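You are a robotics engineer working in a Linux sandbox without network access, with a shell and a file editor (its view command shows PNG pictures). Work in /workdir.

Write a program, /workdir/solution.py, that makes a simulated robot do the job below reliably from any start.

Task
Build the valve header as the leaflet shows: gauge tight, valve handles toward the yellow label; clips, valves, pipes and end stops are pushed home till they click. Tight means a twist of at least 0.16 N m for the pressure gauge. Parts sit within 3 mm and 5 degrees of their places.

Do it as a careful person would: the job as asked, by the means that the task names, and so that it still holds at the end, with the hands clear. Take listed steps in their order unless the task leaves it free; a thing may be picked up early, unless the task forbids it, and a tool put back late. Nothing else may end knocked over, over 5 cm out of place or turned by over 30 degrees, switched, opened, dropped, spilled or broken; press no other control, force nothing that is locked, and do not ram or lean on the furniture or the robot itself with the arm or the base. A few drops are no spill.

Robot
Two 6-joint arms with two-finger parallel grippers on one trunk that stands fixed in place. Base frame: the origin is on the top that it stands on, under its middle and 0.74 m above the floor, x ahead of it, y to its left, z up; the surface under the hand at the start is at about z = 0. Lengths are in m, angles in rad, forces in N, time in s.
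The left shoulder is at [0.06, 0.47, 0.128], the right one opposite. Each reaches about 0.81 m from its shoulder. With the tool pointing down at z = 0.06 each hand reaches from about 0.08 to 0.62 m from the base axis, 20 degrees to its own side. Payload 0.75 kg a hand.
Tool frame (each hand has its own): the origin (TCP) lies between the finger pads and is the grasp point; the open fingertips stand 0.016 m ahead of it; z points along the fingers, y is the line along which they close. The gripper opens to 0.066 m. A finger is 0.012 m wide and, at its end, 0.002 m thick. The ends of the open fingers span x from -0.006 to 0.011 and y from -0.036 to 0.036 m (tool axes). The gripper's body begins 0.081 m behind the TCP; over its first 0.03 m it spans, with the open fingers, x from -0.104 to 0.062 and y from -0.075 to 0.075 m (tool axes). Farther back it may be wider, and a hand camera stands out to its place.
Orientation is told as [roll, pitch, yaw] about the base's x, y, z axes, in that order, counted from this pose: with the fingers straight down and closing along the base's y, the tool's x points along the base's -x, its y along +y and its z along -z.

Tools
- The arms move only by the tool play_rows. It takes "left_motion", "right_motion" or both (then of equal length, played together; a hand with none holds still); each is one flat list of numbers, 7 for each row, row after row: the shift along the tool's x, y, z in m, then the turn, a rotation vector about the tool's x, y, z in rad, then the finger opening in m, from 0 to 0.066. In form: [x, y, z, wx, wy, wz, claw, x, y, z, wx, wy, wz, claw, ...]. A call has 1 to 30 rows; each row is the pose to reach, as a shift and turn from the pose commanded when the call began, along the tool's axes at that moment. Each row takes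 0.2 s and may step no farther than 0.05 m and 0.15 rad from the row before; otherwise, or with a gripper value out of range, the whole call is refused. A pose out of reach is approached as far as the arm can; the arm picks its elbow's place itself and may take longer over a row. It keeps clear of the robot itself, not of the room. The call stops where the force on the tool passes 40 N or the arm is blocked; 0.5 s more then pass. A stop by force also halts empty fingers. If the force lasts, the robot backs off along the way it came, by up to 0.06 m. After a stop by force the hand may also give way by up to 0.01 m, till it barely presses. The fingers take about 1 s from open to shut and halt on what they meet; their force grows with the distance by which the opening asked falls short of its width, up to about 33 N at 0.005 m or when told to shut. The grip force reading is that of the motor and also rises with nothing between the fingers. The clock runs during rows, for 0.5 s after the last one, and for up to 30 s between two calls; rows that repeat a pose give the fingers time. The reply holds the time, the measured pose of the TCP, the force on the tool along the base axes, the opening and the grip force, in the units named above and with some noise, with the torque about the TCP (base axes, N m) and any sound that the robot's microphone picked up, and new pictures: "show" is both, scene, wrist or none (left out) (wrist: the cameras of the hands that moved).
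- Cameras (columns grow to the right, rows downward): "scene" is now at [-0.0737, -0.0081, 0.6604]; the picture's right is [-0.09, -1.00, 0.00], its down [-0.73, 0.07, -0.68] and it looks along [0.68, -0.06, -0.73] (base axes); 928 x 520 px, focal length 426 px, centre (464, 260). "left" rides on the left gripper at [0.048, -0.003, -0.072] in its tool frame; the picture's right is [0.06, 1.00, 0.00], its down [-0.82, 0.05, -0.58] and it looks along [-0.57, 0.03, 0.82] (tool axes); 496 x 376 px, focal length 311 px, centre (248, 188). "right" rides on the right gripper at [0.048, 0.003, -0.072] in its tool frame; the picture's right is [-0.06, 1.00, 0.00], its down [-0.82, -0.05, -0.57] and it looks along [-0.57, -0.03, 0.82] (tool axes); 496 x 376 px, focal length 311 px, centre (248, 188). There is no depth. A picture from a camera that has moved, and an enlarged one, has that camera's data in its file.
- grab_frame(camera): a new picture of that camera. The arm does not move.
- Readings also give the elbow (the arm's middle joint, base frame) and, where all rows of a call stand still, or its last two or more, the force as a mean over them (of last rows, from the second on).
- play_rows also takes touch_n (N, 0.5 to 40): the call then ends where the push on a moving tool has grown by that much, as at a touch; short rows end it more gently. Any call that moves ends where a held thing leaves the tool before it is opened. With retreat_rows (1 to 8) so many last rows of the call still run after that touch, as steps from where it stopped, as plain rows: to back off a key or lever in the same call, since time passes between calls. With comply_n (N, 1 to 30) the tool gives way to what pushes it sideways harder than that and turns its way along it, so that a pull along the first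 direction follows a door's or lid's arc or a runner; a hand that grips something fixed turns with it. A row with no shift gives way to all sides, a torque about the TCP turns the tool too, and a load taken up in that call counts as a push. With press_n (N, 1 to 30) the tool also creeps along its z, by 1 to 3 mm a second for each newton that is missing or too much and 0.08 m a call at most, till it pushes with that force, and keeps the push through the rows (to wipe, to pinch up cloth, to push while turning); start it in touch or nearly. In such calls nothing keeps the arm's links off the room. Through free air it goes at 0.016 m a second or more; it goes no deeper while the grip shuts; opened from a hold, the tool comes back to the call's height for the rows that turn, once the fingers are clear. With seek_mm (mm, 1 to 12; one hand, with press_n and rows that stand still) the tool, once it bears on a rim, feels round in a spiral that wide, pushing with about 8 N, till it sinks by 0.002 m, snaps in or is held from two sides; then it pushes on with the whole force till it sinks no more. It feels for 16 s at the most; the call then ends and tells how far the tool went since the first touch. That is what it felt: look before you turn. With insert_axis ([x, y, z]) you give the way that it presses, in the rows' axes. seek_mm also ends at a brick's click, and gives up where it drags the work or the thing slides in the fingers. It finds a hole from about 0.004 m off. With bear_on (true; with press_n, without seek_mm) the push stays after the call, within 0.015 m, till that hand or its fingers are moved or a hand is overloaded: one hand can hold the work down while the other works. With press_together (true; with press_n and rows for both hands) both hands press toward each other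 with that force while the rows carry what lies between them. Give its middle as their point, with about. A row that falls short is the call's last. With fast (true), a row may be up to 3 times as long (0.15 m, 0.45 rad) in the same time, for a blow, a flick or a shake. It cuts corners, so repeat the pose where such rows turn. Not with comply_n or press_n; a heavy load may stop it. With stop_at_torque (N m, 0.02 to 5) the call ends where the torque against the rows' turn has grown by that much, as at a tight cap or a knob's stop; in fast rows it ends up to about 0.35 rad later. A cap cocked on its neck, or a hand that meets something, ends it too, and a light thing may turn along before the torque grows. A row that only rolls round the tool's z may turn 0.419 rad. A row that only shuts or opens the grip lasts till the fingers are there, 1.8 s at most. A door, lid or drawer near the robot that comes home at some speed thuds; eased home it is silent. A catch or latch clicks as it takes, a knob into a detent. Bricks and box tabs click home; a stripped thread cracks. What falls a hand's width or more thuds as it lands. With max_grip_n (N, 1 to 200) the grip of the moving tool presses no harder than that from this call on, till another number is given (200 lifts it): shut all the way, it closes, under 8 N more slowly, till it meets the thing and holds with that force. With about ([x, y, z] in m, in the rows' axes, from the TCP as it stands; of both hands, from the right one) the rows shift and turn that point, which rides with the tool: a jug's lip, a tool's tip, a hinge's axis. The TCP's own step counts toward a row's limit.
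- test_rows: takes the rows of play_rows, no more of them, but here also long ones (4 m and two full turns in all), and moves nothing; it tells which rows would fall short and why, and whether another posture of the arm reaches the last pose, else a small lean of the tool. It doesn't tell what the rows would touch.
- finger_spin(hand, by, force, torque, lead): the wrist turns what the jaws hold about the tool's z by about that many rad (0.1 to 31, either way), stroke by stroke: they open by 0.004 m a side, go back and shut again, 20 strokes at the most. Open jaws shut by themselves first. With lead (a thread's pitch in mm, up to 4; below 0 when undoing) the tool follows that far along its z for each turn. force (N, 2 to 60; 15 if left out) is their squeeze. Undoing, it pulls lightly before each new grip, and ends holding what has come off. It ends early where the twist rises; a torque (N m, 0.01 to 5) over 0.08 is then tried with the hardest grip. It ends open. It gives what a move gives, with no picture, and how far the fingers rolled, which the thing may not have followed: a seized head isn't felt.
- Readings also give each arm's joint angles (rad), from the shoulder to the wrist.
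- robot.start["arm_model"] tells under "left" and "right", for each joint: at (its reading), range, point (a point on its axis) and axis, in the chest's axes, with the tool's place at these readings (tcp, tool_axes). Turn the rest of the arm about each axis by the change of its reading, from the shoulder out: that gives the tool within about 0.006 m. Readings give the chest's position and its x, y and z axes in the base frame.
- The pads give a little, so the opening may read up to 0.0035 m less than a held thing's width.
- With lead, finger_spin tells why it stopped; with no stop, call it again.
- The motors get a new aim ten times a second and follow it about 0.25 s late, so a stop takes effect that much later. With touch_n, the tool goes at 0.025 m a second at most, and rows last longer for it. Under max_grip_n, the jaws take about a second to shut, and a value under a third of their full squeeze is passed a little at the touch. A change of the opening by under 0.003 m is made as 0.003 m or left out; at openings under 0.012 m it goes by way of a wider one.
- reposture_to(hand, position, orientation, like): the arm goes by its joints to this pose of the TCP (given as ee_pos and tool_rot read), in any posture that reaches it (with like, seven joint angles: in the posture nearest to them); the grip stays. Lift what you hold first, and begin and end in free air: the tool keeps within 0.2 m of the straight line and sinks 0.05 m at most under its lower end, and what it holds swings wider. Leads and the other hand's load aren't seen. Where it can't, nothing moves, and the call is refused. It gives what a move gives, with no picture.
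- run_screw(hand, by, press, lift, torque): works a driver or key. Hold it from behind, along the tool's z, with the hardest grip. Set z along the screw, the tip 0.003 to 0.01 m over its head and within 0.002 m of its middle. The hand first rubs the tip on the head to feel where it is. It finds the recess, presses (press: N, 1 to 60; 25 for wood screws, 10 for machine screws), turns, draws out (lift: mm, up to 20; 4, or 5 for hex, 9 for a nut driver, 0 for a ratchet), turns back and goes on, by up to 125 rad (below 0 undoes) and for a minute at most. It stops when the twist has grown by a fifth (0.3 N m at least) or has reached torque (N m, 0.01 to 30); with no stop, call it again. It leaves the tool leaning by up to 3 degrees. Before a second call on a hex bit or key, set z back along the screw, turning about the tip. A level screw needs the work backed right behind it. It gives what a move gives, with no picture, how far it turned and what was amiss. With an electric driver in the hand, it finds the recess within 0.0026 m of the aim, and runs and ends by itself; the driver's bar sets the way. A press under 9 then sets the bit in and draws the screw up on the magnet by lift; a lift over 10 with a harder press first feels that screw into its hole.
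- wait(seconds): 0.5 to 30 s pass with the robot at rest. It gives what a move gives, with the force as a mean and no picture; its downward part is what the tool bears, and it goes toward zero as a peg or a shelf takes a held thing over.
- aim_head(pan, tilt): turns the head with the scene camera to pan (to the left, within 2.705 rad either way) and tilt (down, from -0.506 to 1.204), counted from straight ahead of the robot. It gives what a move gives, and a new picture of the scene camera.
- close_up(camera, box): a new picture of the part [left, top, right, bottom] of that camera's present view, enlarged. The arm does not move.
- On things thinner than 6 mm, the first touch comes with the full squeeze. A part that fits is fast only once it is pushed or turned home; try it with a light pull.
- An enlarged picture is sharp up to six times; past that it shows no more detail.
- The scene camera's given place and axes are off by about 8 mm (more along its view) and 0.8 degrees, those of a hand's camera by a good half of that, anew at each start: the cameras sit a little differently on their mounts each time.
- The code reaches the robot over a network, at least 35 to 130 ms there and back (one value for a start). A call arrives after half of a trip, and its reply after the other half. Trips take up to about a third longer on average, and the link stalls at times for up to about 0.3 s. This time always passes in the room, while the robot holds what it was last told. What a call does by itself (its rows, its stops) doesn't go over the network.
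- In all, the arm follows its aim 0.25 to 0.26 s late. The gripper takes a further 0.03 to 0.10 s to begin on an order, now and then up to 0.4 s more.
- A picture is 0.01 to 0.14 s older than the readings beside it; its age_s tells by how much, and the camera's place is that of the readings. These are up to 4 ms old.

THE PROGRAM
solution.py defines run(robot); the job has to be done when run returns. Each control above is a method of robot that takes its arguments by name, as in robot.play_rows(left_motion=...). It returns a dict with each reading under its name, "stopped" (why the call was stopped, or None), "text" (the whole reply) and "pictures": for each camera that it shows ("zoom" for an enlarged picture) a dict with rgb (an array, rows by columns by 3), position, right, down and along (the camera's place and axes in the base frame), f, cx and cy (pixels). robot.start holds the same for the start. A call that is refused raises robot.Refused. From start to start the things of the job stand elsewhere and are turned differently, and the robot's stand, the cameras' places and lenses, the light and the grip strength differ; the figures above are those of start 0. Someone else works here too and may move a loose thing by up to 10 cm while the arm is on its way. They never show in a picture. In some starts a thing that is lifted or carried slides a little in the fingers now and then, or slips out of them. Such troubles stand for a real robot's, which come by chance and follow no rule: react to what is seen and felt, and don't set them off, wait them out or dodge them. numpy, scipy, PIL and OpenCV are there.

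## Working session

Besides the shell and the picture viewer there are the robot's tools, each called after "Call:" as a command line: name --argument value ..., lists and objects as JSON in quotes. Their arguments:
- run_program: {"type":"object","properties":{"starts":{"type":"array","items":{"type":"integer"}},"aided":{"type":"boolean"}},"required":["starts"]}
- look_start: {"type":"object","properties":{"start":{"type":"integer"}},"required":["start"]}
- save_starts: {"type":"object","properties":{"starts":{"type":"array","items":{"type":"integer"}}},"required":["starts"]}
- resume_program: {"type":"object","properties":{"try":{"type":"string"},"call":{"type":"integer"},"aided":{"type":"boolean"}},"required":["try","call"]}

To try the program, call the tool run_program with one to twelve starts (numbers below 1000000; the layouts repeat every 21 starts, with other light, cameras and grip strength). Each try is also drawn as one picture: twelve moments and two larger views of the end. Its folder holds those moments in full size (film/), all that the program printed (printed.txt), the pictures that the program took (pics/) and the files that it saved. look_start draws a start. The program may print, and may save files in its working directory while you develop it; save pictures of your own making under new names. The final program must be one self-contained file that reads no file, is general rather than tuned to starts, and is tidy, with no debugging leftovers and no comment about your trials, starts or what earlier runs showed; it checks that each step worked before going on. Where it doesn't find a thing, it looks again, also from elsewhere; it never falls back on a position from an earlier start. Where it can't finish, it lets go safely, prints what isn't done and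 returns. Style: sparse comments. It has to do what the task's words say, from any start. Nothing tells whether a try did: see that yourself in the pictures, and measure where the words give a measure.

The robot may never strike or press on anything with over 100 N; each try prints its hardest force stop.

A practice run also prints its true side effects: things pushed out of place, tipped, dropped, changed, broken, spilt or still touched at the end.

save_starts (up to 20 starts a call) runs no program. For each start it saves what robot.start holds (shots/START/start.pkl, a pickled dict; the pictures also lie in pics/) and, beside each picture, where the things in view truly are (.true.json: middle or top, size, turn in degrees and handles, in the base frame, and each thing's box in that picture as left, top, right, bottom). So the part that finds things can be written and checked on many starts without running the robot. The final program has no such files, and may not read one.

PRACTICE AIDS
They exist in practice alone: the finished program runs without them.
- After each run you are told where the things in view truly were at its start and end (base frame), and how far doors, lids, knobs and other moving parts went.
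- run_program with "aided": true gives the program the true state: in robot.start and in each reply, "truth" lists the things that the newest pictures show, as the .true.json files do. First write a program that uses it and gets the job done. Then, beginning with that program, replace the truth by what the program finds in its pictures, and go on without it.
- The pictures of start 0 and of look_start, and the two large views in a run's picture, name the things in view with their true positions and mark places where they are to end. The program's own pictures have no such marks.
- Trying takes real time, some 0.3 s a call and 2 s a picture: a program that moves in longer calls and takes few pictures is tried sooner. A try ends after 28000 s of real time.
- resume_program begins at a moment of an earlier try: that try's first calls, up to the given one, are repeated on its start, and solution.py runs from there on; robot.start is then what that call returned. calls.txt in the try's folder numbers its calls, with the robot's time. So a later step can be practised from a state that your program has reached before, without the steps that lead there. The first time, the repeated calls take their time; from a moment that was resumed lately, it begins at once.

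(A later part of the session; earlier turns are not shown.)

```bash
cd /workdir && cat src/c_vision.py src/h_eyes.py
```

```text
# ---------------------------------------------------------------- pictures

def ramp(v, lo, hi):
    return np.clip((v - lo) / (hi - lo), 0, 1)


def exposure(rgb):
    """How bright the plywood and the table top are in a picture; where the plywood glares, its blue tells."""
    r, g, b = rgb[::4, ::4].reshape(-1, 3).T + .005
    wood = (np.abs(g / r - .88) < .05) & (np.abs(b / r - .68) < .1) & (r > .3)
    glare = (r > .99) & (g > .9) & (np.abs(b / g - .82) < .09)
    table = (g / r > 1.05) & (g / r < 1.3) & (np.abs(b / g - 1) < .07) & (g > .3)
    levels = np.r_[g[wood & ~glare], b[glare] / .773, g[table] / .92]
    return np.percentile(levels, 60) if len(levels) > .04 * len(g) else .72


def stuff_maps(rgb):
    """How much each pixel looks like each material, from 0 to 1."""
    rgb = cv2.GaussianBlur(rgb, (0, 0), .8)
    h, s, v = cv2.split(cv2.cvtColor(rgb, cv2.COLOR_RGB2HSV))
    r, g, b = cv2.split(cv2.GaussianBlur(rgb, (0, 0), 1.) + .02)
    h = np.where(h > 300, h - 360, h)
    lit, dull = ramp(v * s, .03, .09), ramp(v * s, .16, .09)
    level = float(exposure(rgb))
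    shade, tint = v / level, min(1 - .773 * level, .32)
    green, cool = np.clip(np.log(g * g / r / b) / 2, .005, .06), np.log(b / r)
    return {
        RED: ramp(s, .45, .62) * ramp(h, 16, 9) * ramp(h, -40, -25) * lit,
        BLUE: ramp(s, .35, .52) * ramp(h, 195, 205) * ramp(h, 260, 245) * lit,
        WHITE: ramp(s / tint, .78, .44) * ramp(v, .38, .65) * ramp(r / g, .92, .98),
        BRASS: np.maximum(ramp(s, .54, .7) * ramp(h, 27, 33) * (1 - dull), ramp(v, .88, .95) * ramp(h, 43, 47) * ramp(s, .25, .36)) * ramp(h, 68, 58),
        COPPER: ramp(s, .54, .7) * ramp(h, 8, 14) * ramp(h, 33, 27) * (1 - dull),
        BLACK: ramp(shade, .55, .32) * dull,
        GREY: ramp(shade + 7.5 * (green - .035) + .3 * ramp(cool, .02, -.1), .85, .62) * dull * ramp(v, .97, .87),
    }


def sample(image, uv):
    uv = uv.astype(np.float32)
    return cv2.remap(image, uv[..., 0], uv[..., 1], cv2.INTER_LINEAR, borderMode=cv2.BORDER_REPLICATE)


def white_balance(rgb):
    """Gains that make the palest things about white, and then give the board's plywood its usual tint."""
    c = rgb[::3, ::3].reshape(-1, 3) + 1e-3
    gain = np.array([1, 1, .95]) / np.median(c[c.min(1) >= np.percentile(c.min(1), 90)], 0)
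    r, g, b = (c * gain).T
    g, b = g / r, b / r
    wood = (r > .4) & (c.max(1) < 250) & (b > .5) & (b < .86) & (g < 1.03) & (g / b > 1.15) & (g / b < 1.45)
    if wood.mean() > .02:
        gain *= [1, .88 / np.median(g[wood]), .68 / np.median(b[wood])]
    return gain / gain.min()


def camera_pose(picture):
    return pose(np.array(picture['position']) * 1e3, frame(picture['along'], picture['right']))


class View:
    """A picture with its camera; T is the camera's pose in the frame that is fitted in."""

    def __init__(self, picture, gain=1.):
        self.raw = picture['rgb']
        self.rgb = np.minimum(self.raw * (gain / 255.), 1).astype(np.float32)
        self.f = picture['f']
        self.centre = np.array([picture['cx'], picture['cy']]) - .5
        self.size = np.array(self.rgb.shape[1::-1])
        self.T = self.told = camera_pose(picture)
        self.stuff = stuff_maps(self.rgb)
        self.smooth = cv2.GaussianBlur(np.sqrt(self.rgb + .02), (0, 0), .9)
        gx, gy = (cv2.Sobel(self.smooth, -1, a, 1 - a, scale=1 / 8) for a in (1, 0))
        xx, yy, xy = ((a * b).sum(-1) for a, b in ((gx, gx), (gy, gy), (gx, gy)))
        self.lines = np.dstack([xx - yy, 2 * xy]) / (xx + yy + 4e-4)[..., None]
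        self.fields = {}

    @property
    def eye(self):
        return self.T[:3, 3]

    def project(self, P):
        L = (P - self.eye) @ self.T[:3, :3]
        return self.centre + self.f * L[..., :2] / np.maximum(L[..., 2:], 1)

    def depth(self, P):
        return (P - self.eye) @ self.T[:3, 2]

    def rays(self, uv):
        d = (np.asarray(uv, float) - self.centre) / self.f
        return d @ self.T[:3, :2].T + self.T[:3, 2]

    def on_level(self, uv, z):
        d = self.rays(uv)
        return self.eye + d * (z - self.eye[2]) / d[..., 2:]

    def inside(self, uv, margin=3):
        return ((uv > margin) & (uv < self.size - 1 - margin)).all(-1)

    def paint(self, shape, scale):
        """The pixels that a shape covers, in the picture shrunk by scale."""
        mask = np.zeros(np.round(self.size[::-1] / scale).astype(int), np.uint8)
        for P in shape.hulls():
            if self.depth(P).min() > 5:
                uv = np.clip((self.project(P) + .5) / scale - .5, -1e4, 1e4)
                cv2.fillConvexPoly(mask, cv2.convexHull(np.round(uv * 4).astype(np.int32)), 1, shift=2)
        return mask

    def field(self, stuff, blur, uv):
        """Slope of a material's map, or doubled edge direction, about 1 on a clean edge."""
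        k = 1 if blur < 3 else 2 if blur < 6 else 4
        if (stuff, blur) not in self.fields:
            m = self.lines if stuff is None else self.stuff[stuff]
            m = cv2.GaussianBlur(cv2.resize(m, None, fx=1 / k, fy=1 / k, interpolation=cv2.INTER_AREA), (0, 0), blur / k)
            if stuff is not None:
                m = np.dstack([cv2.Sobel(m, -1, a, 1 - a) for a in (1, 0)])
            self.fields[stuff, blur] = m * np.float32(.5 + blur / 2 if stuff is None else (blur + .3) * 2.5 / 8 / k)
        return sample(self.fields[stuff, blur], (uv + .5) / k - .5)


class Edges:
    """The visible edge points of a shape in a view, with the material on either side."""

    def __init__(self, view, shape, others=None, most=500):
        self.view = view
        k, u, d = shape.outline(view.eye)
        P = shape.points(k, u)
        keep = np.flatnonzero(view.inside(view.project(P)) & (view.depth(P) > 15))
        keep = keep[shape.cast(view.eye, P[keep], .08)[1] > 1 - .4 / view.depth(P[keep])]
        if len(keep) > 1.5 * most:
            keep = keep[np.linspace(0, len(keep) - 1, int(1.5 * most)).astype(int)]
        k, u, d, P = k[keep], u[keep], d[keep], P[keep]
        uv, z = view.project(P), view.depth(P)
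        t = view.project(P + .1 * np.einsum('nij,nj->ni', shape.R[k], d)) - uv
        n = unit(np.c_[-t[:, 1], t[:, 0]])
        good = np.linalg.norm(t, axis=1) * z / view.f > .02
        whole = shape + others
        sides = []
        for s in (-1, 1):
            first, far = whole.cast(view.eye, view.eye + view.rays(uv + 2 * s * n) * z[:, None])
            sides.append(np.where(np.isfinite(far), whole.stuff[first], -1))
            good &= ~((first >= len(shape.kind)) & (far < 1 - 6 / z))
        self.k, self.u, self.P, self.uv, self.z, self.n = (a[good] for a in (k, u, P, uv, z, n))
        self.behind, self.ahead = sides[0][good], sides[1][good]
        self.border = self.behind != self.ahead
        self.count = len(self.P)

    def slope(self, about):
        """Pixel shift of each point for a shift and a turn of the shape about a point."""
        R = self.view.T[:3, :3]
        xy = (self.uv - self.view.centre) / self.view.f
        J = (R.T[None, :2] - xy[..., None] * R[:, 2]) * (self.view.f / self.z)[:, None, None]
        return np.concatenate([J, np.cross((self.P - about)[:, None], J)], -1)

    def support(self, uv, blur, pick=slice(None)):
        """How well the picture shows these edges at the places uv (points by tries by 2)."""
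        n, behind, ahead = self.n[pick], self.behind[pick], self.ahead[pick]
        n = n.astype(np.float32)[:, None]
        e = self.view.field(None, blur, uv)
        plain = e[..., 0] * (n[..., 0] ** 2 - n[..., 1] ** 2) + e[..., 1] * 2 * n[..., 0] * n[..., 1]
        out = .4 * np.clip(plain, -.3, 1)
        signed, count = np.zeros_like(out), np.zeros((len(out), 1), np.float32)
        for stuff in self.view.stuff:
            sign = (ahead == stuff).astype(np.float32) - (behind == stuff)
            i = np.flatnonzero(sign)
            if len(i):
                g = self.view.field(stuff, blur, uv[i])
                signed[i] += sign[i, None] * (g[..., 0] * n[i, :, 0] + g[..., 1] * n[i, :, 1])
                count[i] += 1
        return out + .6 * np.clip(signed / np.sqrt(np.maximum(count, 1)), -.5, 1)

    def measure(self, reach):
        """Offset along the normal to the likeliest edge near each point, and its weight."""
        steps = np.arange(-np.ceil(reach) - 1, np.ceil(reach) + 1.1, .5)
        uv = self.uv[:, None] + steps[:, None] * self.n[:, None]
        colour = sample(self.view.smooth, uv)
        g = np.linalg.norm(colour[:, 2:] - colour[:, :-2], axis=-1)
        fit = np.maximum(self.support(uv[:, 2:-2], 1.5), 0)
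        mid = g[:, 1:-1]
        merit = fit * mid / (mid + .02) * ((mid >= g[:, 2:]) & (mid >= g[:, :-2]))
        i = (merit * np.exp(-(steps[2:-2] / reach) ** 2)).argmax(1)
        j = np.arange(self.count)
        a, b, c = g[j, i], g[j, i + 1], g[j, i + 2]
        return steps[i + 2] + .25 * np.clip((c - a) / (2 * b - a - c + 1e-9), -1, 1), merit[j, i]


def leeway(shift, spin, axes=np.eye(3)):
    """Six columns that span the likely shifts (mm) and turns (degrees) along the given axes."""
    S = np.zeros((6, 6))
    S[:3, :3] = axes[:3, :3] * shift
    S[3:, 3:] = axes[:3, :3] * spin * DEG
    return S


def moved_cov(cov, by):
    """A covariance of shift and turn, told for a point that lies by so much from the present one."""
    A = np.eye(6)
    A[:3, 3:] = np.cross(np.eye(3), by).T
    return A @ cov @ A.T


class Fit:
    """Pose of a shape from its edges in one or more views, starting from a guess T and a leeway."""

    def __init__(self, views, shape, T, S, others=None, about=(0, 0, 0), search=True, tries=500):
        self.views, self.shape, self.others, self.S = views, shape, others, S
        self.start, self.about = T, apply(T, about)
        self.x = np.zeros(6)
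        self.score, self.count, self.explained, self.cov = 0., 0, 0., S @ S.T
        if search:
            self.search(tries)
        self.refine((5, 3, 2, 1.5) if search else (7, 4, 2.5, 1.5))

    @property
    def T(self):
        m = self.S @ self.x
        return shifted(turn(m[3:], self.about), m[:3]) @ self.start

    def edges(self, most=500):
        shape = self.shape.at(self.T)
        found = [Edges(v, shape, self.others, most) for v in self.views]
        pivot = self.about + (self.S @ self.x)[:3]
        return [(e, e.slope(pivot) @ self.S) for e in found if e.count]

    def search(self, tries):
        swarm, shrink = None, 1.
        for blur in (12, 6, 6, 3, 3, 1.5):
            seen = self.edges(130)
            if not seen:
                return
            J = np.concatenate([j for _, j in seen])
            size = np.sqrt((J ** 2).sum(1).mean(0)) + 1e-6
            if swarm is None:
                if blur > 3 and size.max() < 1.2 * blur:
                    continue
                swarm = RNG.normal(size=(3 * tries, 6))
            else:
                jitter = RNG.normal(size=(tries, 6)) * np.minimum(.7 * blur / size, shrink)
                jitter[:len(swarm)] = 0
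                swarm = np.resize(swarm, (tries, 6)) + jitter
            shrink *= .7
            score = 0
            for e, j in seen:
                uv = e.uv[:, None] + (j @ (swarm - self.x).T).transpose(0, 2, 1)
                score = score + e.support(uv, blur).sum(0)
            score = score / len(J) - .004 * (swarm ** 2).sum(1)
            swarm = swarm[np.argsort(-score)[:tries // 12]]
            self.x = swarm[0].copy()

    def refine(self, reaches):
        for reach in reaches:
            seen = self.edges()
            if not seen:
                self.score, self.count, self.explained = 0., 0, 0.
                return
            J = np.concatenate([np.einsum('ni,nij->nj', e.n, j) for e, j in seen])
            off, merit = (np.concatenate(a) for a in zip(*(e.measure(reach) for e, _ in seen)))
            step = np.zeros(6)
            for _ in range(5):
                miss = off - J @ step
                w = merit / (1 + (miss / (reach / 2.5)) ** 2) ** 2 * min(1, 150 / len(J))
                H = J.T @ (w[:, None] * J) + np.eye(6)
                step = np.linalg.solve(H, J.T @ (w * off) - self.x)
            self.x = self.x + step
        hit = merit * np.exp(-(miss / 1.5) ** 2)
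        border = np.concatenate([e.border for e, _ in seen])
        self.count = int(border.sum())
        self.score = float(hit.sum() / (self.count + .4 * (len(J) - self.count) + 10))
        self.cov = self.S @ np.linalg.inv(H) @ self.S.T
        crowd = np.concatenate([np.exp(-cdist(e.uv, e.uv, 'sqeuclidean') / 100).sum(1) for e, _ in seen])
        self.explained = float(((hit - .08) / crowd).sum())


# ---------------------------------------------------------------- looking

# how far a held part may have slid (mm), swung and rolled (degrees), and by how much better it then has to fit
SWAYS = [(2, .1, 0, 1), (2.5, 6, 0, 1.08), (5, 14, 0, 1.17), (8, 25, 0, 1.25)] + [(3, 4, a, 1.25) for a in (-10, 10, -22, 22)]


class Eyes:
    """Keeps the bench and the hands' true poses up to date from pictures."""

    def __init__(self, robot, bench, hands):
        self.robot, self.bench, self.hands = robot, bench, hands
        self.gain, self.fix = 1., np.eye(4)

    def arms(self):
        return join([hand.shape() for hand in self.hands])

    def scene(self, around, radius):
        view = View(enlarge(self.robot, 'scene', self.wide.T, self.wide, around, radius, 6), self.gain)
        view.T = self.fix @ view.told
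        return view

    def tiles(self, x=450., y=230.):
        return [self.scene(np.array([x, side * y, 20]), 165) for side in (1, -1)]

    def find_bench(self):
        """Finds the mount and what stands about, and by them how the scene camera sits."""
        bench, mount = self.bench, Part('mount', MOUNT, (0, 0, 16), (Z,))
        mount.stuffs = [WHITE]
        for pan, tilt in ((0, .85), (0, .8), (.08, .9), (-.08, .85)):
            picture = self.robot.aim_head(pan=pan, tilt=tilt)['pictures']['scene']
            self.wide, self.fix = View(picture), np.eye(4)
            self.gain = white_balance(self.scene(MIDDLE, 120).raw)
            self.wide, tiles = View(picture, self.gain), self.tiles()
            guesses = [pose(MIDDLE + [x, y, 0]) for x in (-40, 0, 40) for y in range(-160, 161, 40)]
            for _, T in Search(self.wide, Bench(), mount).candidates():
                guesses.append(pose([T[0, 3], T[1, 3], BOARD_TOP], frame(Z, T[:3, 0] * np.sign(T[0, 0]))))
            fit = max((Fit([self.wide], BOARD + MOUNT, T, leeway(10, 1.5), tries=300) for T in guesses), key=lambda f: f.score)
            fit = Fit(tiles, BOARD + MOUNT, fit.T, leeway(3, .3))
            if fit.score > .25:
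                break
        else:
            raise Trouble('the mount is not to be seen')
        bench.board = bench.mount = pose([*fit.T[:2, 3], BOARD_TOP], frame(Z, fit.T[:3, 0]))
        bench.table = TABLE + [bench.board[0, 3] - MIDDLE[0], 0]
        self.fix = bench.board @ inv(fit.T)
        for view in tiles + [self.wide]:
            view.T = self.fix @ view.told
        stands = [Fit([self.wide], LEAFLET, pose([x, y, 0]), leeway([12, 12, .5], [.1, .1, 3]), tries=200)
                  for x in (165, 195) for y in range(-120, 181, 25)]
        bench.clutter = [LEAFLET.at(max(stands, key=lambda f: f.score).T)]
        score, T = Search(self.wide, bench, Part('tray', TRAY, (0, 0, 13), (Z,))).find()
        if score > .25:
            bench.clutter.append(TRAY.at(T))
        for colour, x in HOLDER_X.items():
            bench[colour + ' pipe'].T = bench.board @ pose([x, 235, 0])
        self.survey(tiles)

    def spot(self, view, part, hidden, T, enough):
        """Looks for a part in a hand's view, first where it is thought to be; None if it is not there."""
        known = part.centre(T)
        search = Search(view, self.bench, part, hidden, known)

        def likeliest(poses):
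            found = [(score, search.explained(A), A) for score, A in (search.polish(A, 3) for A in poses)]
            return max(found, key=lambda f: f[0] + f[1] / 20 - .3 * (norm(part.centre(f[2]) - known) > 35))

        score, edges, T = likeliest(search.variants(T))
        better, A = search.find() if score < enough else (0, None)
        if A is not None:
            better, more, A = likeliest(search.variants(A)) if part.kind == 'header' else (better, search.explained(A), A)
            if better > score + .12 * (unlike(part, A, T) > 1) and more > edges:
                score, T = better, A
        return T if score > .25 or edges > 9 else None

    def ends(self, view, part, T, hidden):
        """The pose T as the twin nearest to the known one, unless a valve's collars or the gauge's dial tell otherwise."""
        twins = [np.eye(4), LOOKALIKE[part.kind]] if part.kind in LOOKALIKE else part.twins
        if part.T is None:
            part.lead = 0.
        else:
            T = max(T @ np.array(twins), key=lambda A: np.trace(A[:3, :3].T @ part.T[:3, :3]))
        if part.kind not in LOOKALIKE:
            return T
        others = self.bench.shape(part).near(part.centre(T), 90) + hidden
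        if part.kind == 'gauge':
            poses, lead = T @ np.array(twins), part.lead + self.dial(view, T, others)
        else:
            S = leeway([1, 1, .3], [1.5, 1.5, 2])
            fits = [Fit([view], part.shape, T @ A, S, others, part.middle, tries=150) for A in twins]
            poses, lead = [fit.T for fit in fits], part.lead + fits[0].score - fits[1].score
        part.lead = abs(lead)
        return poses[int(lead < 0)]

    def dial(self, view, T, others):
        """How the gauge's face in view agrees with the pose T, from -1 to 1: the dial is printed and the back blank."""
        toward = unit(view.eye - apply(T, 45 * Z)) @ T[:3, 0]
        y, z = np.mgrid[-14:14.1:.5, -14:14.1:.5]
        P = apply(T, np.c_[np.full(y.size, 11 * np.sign(toward)), y.ravel(), 45 + z.ravel()])
        uv = view.project(P)
        seen = view.inside(uv) & (others.cast(view.eye, P)[1] > .95)
        face = sample(view.rgb[..., 1], uv.reshape(*y.shape, 2))
        ink = (cv2.medianBlur(np.uint8(255 * face), 13) / 255 - face).ravel() > .15 * exposure(view.rgb)
        return (2 * ramp(np.mean(ink & seen), .01, .05) - 1) * seen.mean() ** 4 * np.sign(toward) * ramp(abs(toward), .25, .5)

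    def note(self, part, T, eye):
        raised = part.foot(T) > RAISED or part.kind == 'pipe' and abs(T[2, 2]) > .9
        part.T = T if raised else self.bench.settled(part, T, part.centre(T) - eye)

    def survey(self, tiles=None):
        """Looks for all loose parts with the scene camera."""
        tiles, hidden = tiles or self.tiles(), self.arms()
        loose = [p for p in self.bench.parts if not p.home and all(hand.held is not p for hand in self.hands)]
        for part in loose:
            if part.T is not None and part.foot(part.T) < RAISED:
                view = min(tiles, key=lambda v: norm(v.project(part.centre()) - v.size / 2))
                search = Search(view, self.bench, part, hidden)
                if search.visible(part.T) > .5 and search.polish(part.T)[0] < FOUND:
                    part.forget()
        for part in loose:
            if part.T is None:
                part.hints = [part.last] * (part.last is not None) + self.scan(tiles, part, hidden)
                self.inspect(part, part.hints)
        lost = [part for part in loose if part.T is None]
        corners = lost and self.tiles(290., 370.)
        for part in lost:
            hints = self.scan(corners, part, hidden)
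            self.inspect(part, hints)
            part.hints += hints[:1]

    def scan(self, views, part, hidden):
        found = [f for view in views for f in Search(view, self.bench, part, hidden).candidates() if f[0] > .2]
        return [T for _, T in sorted(found, key=lambda f: -f[0])[:3]]

    def inspect(self, part, poses, hand=None):
        """Close looks at where a part may be, from the head or from a hand."""
        look, hidden = (hand.view, self.carried(hand)) if hand else (self.scene, self.arms())
        found = [(FOUND, None, None)]
        for T in poses:
            view = look(part.centre(T), part.radius + 25)
            search = Search(view, self.bench, part, hidden, part.centre(T))
            score, T = surest([search.polish(T, 3), search.find()])
            if score > SURE or score > FOUND and all(norm(part.centre(T) - p) > 25 for p in part.missed):
                found.append((score, T, view))
            if score > SURE:
                break
        _, T, view = surest(found)
        if T is not None:
            self.note(part, self.ends(view, part, T, hidden), view.eye)

    def seated(self, part):
        """Whether the head sees a part sit straight where it was put; if not, it is taken as it lies, or as lost."""
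        spot, arms = part.centre(), self.arms()
        view = self.scene(spot, part.radius + 30)
        around = self.bench.shape(part).near(spot, part.radius + 60)
        sight = Fit([view], around, np.eye(4), leeway(1.5, .1), arms + part.shape.at(part.T), spot, tries=250)
        view.T = inv(sight.T) @ view.T
        S = leeway([.4, 1.5, 2], [1, .5, .1]) if part.kind == 'header' else leeway([1, 1, 3], [7, 7, 5])
        fit = Fit([view], part.shape, part.T, S, arms + around, part.middle, tries=500)
        if fit.score < .22:
            return part.forget()
        if fit.T[2, 2] < np.cos((1.5 if part.kind == 'header' else 10) * DEG) or fit.T[2, 3] > part.T[2, 3] + 7:
            part.T = fit.T
            return False
        if part.kind == 'gauge' and self.dial(view, part.T, arms + around) < -.5:
            part.T = part.T @ LOOKALIKE['gauge']
            return False
        if part.kind == 'header':
            part.T = shifted(part.T, np.clip(fit.T[1, 3] - part.T[1, 3], -2.5, 2.5) * Y)
        return True

    def leans(self):
        """Sees how the fitted valves, with all that is on them, lean in their play."""
        spot, arms = apply(self.bench['header'].T, [0, SPIGOT_Y['white'], 70]), self.arms()
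        view = self.scene(spot, 85)
        around = self.bench.shape().near(spot, 110)
        sight = Fit([view], around.only(around.stuff != WOOD), np.eye(4), leeway([1.5, 1.5, 4], .6, view.T), arms, spot, tries=250)
        view.T = inv(sight.T) @ view.T
        for colour in COLOURS:
            stack = [p for p in self.bench.parts if p.home and p.colour == colour]
            fit = Fit([view], join([p.shape.at(p.T) for p in stack]), np.eye(4), leeway(.25, [1.5, 1.5, .1]),
                      arms + self.bench.shape(*stack).near(spot, 110), self.bench[colour + ' valve'].T[:3, 3], tries=250)
            for part in stack if fit.score > .25 else ():
                part.T = fit.T @ part.T

    def facing(self, hand, valve):
        """Sees from a hand which way a fitted valve faces."""
        self.locate(hand)
        view, hidden = hand.view(valve.centre(), valve.radius), self.carried(hand) + self.bench.shape(valve).near(valve.centre(), 90)
        T = Fit([view], valve.shape, valve.T, leeway(1.2, [1, 1, .1]), hidden, tries=200).T
        valve.T = pose(valve.T[:3, 3], frame(Z, self.handle(view, valve, T, hidden)[:3, 0]))

    def carried(self, hand):
        shape = finger_shape(hand.width).at(hand.pose())
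        return shape + (hand.held and hand.held.shape.at(hand.pose() @ inv(hand.grip)))

    def locate(self, hand, view=None, without=None):
        """Corrects the hand's pose by what its camera shows of the bench."""
        view = view or hand.view()
        T, S = hand.pose(), hand.leeway()
        view.T = T @ hand.lens
        world = self.bench.shape(hand.held, without).near(T[:3, 3], 450)
        rough = np.abs(S[:3]).max() > 4
        fits = [Fit([view], world, np.eye(4), S, self.carried(hand), T[:3, 3], tries=1200 if rough else 400) for _ in range(1 + 2 * rough)]
        fit = max(fits, key=lambda f: f.score)
        if fit.score > .2 and fit.count > 40:
            hand.correct(inv(fit.T) @ T, 4 * fit.cov + np.diag([.3] * 3 + [.1 * DEG] * 3) ** 2)
            view.T = hand.pose() @ hand.lens
        return view

    def calibrate(self, hand, shots):
        """From pictures with joint angles and openings: how the camera sits on the hand, then the arm's errors."""
        hand.gain = white_balance(np.concatenate([picture['rgb'] for picture, _, _ in shots]))
        views = [View(picture, hand.gain) for picture, _, _ in shots]
        fingers = [finger_shape(width, False) for _, _, width in shots]
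        for view in views:
            view.T = hand.told_lens
        shifts = [Fit([view], shape, np.eye(4), leeway(5, .2)).T[:3, 3] for view, shape in zip(views, fingers)]
        T, S = pose(np.median(shifts, 0)), leeway(1.5, .3)
        for view, shape in zip(views, fingers):
            fit = Fit([view], shape, T, S, search=False)
            T, S = fit.T, np.linalg.cholesky(2 * fit.cov)
        hand.lens, hand.wide = inv(T) @ hand.told_lens, views[0]
        now = hand.q, hand.width
        for view, (_, hand.q, hand.width) in zip(views, shots):
            self.locate(hand, view)
        hand.q, hand.width = now

    def refit_grip(self, hand, views, sways=SWAYS):
        """Finds how the held part sits in the fingers; that it has turned there is believed only where it shows well."""
        part, T = hand.held, hand.pose()
        others = hand.shape() + self.bench.shape(part).near(T[:3, 3], 120)
        pad, fits = apply(hand.grip, PAD), []
        rolls = hand.width < {'header': 20, 'valve': 27}.get(part.kind, 0)
        for shift, spin, roll, toll in sways:
            if roll and (not rolls or surest(fits)[1].score > .35):
                break
            S = leeway([shift, .6, shift], [4 if roll else 1.5, spin, 4 if roll else 1.5], T)
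            fit = Fit(views, part.shape, T @ inv(hand.grip) @ turn(roll * DEG * Z, pad), S, others, pad)
            fits.append(((fit.explained + 12) / toll ** (3 if part.kind == 'clip' and hand.width > 40 else 1), fit))
            if fit.score > .5:
                break
        _, fit = surest(fits)
        if fit.score > .15:
            hand.grip = inv(fit.T) @ T
        return fit

    def handle(self, view, valve, T, hidden):
        """The valve's pose T, turned about its axis to where the handle shows."""
        shape, others = handle_shape(COLOURS[valve.colour]), hidden + valve.shape.only(valve.shape.c[:, 0] < 5).at(T)
        fits = [Fit([view], shape, T @ turn(a * DEG * Z), leeway(.2, [.1, .1, 2], T), others, 31 * Z, False) for a in range(-15, 16, 3)]
        turns = np.array([gap(T, fit.T)[1] @ T[:3, 2] for fit in fits])
        merit = np.array([fit.score for fit in fits]) - .4 * turns ** 2
        return T @ turn(turns[merit.argmax()] * (merit.max() > .08) * Z)

    def check_grip(self, hand):
        part = hand.held
        return self.refit_grip(hand, [hand.view(part.centre(hand.pose() @ inv(hand.grip)), part.radius + 8)]).score

    def held_pose(self, hand, spot, reach):
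        """The held part's pose against what lies within reach of a spot, seen from the hand and from the head."""
        part = hand.held
        target = self.bench.shape(part).near(spot, reach + 30)
        target = target.only(target.stuff != WOOD)
        near, far = hand.view(spot + 6 * Z, max(reach, 45)), self.scene(spot + 15 * Z, reach + 20)
        aim = Fit([near], target, np.eye(4), leeway(1.2, .3), self.carried(hand), spot, tries=250)
        off, cov = (aim.T, 2 * aim.cov) if aim.score > .2 else (np.eye(4), aim.S @ aim.S.T)
        arms = hand.other.shape() + hand.shape(inv(off) @ hand.pose())
        sight = Fit([far], target, np.eye(4), leeway(1.5, .1), arms + part.shape.at(hand.pose() @ inv(hand.grip)), spot, tries=250)
        far.T = off @ inv(sight.T) @ far.T
        self.refit_grip(hand, [near] + [far] * (sight.score > .2))
        grip = self.refit_grip(hand, [near], [(1, .1, 0, 1)])
        if part.kind == 'valve':
            hand.grip = inv(self.handle(near, part, hand.pose() @ inv(hand.grip), grip.others)) @ hand.pose()
        T = hand.pose() @ inv(hand.grip)
        if sight.score > .2:
            cov = cov + moved_cov(grip.cov, spot - grip.about) * 2 + np.diag([.3] * 3 + [.3 * DEG] * 3) ** 2
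            fit = Fit([far], part.shape, T, np.linalg.cholesky(cov), (arms + target).at(off), apply(inv(T), spot), tries=250)
            if fit.score > .2:
                T = fit.T
        return inv(off) @ T, grip.score
```

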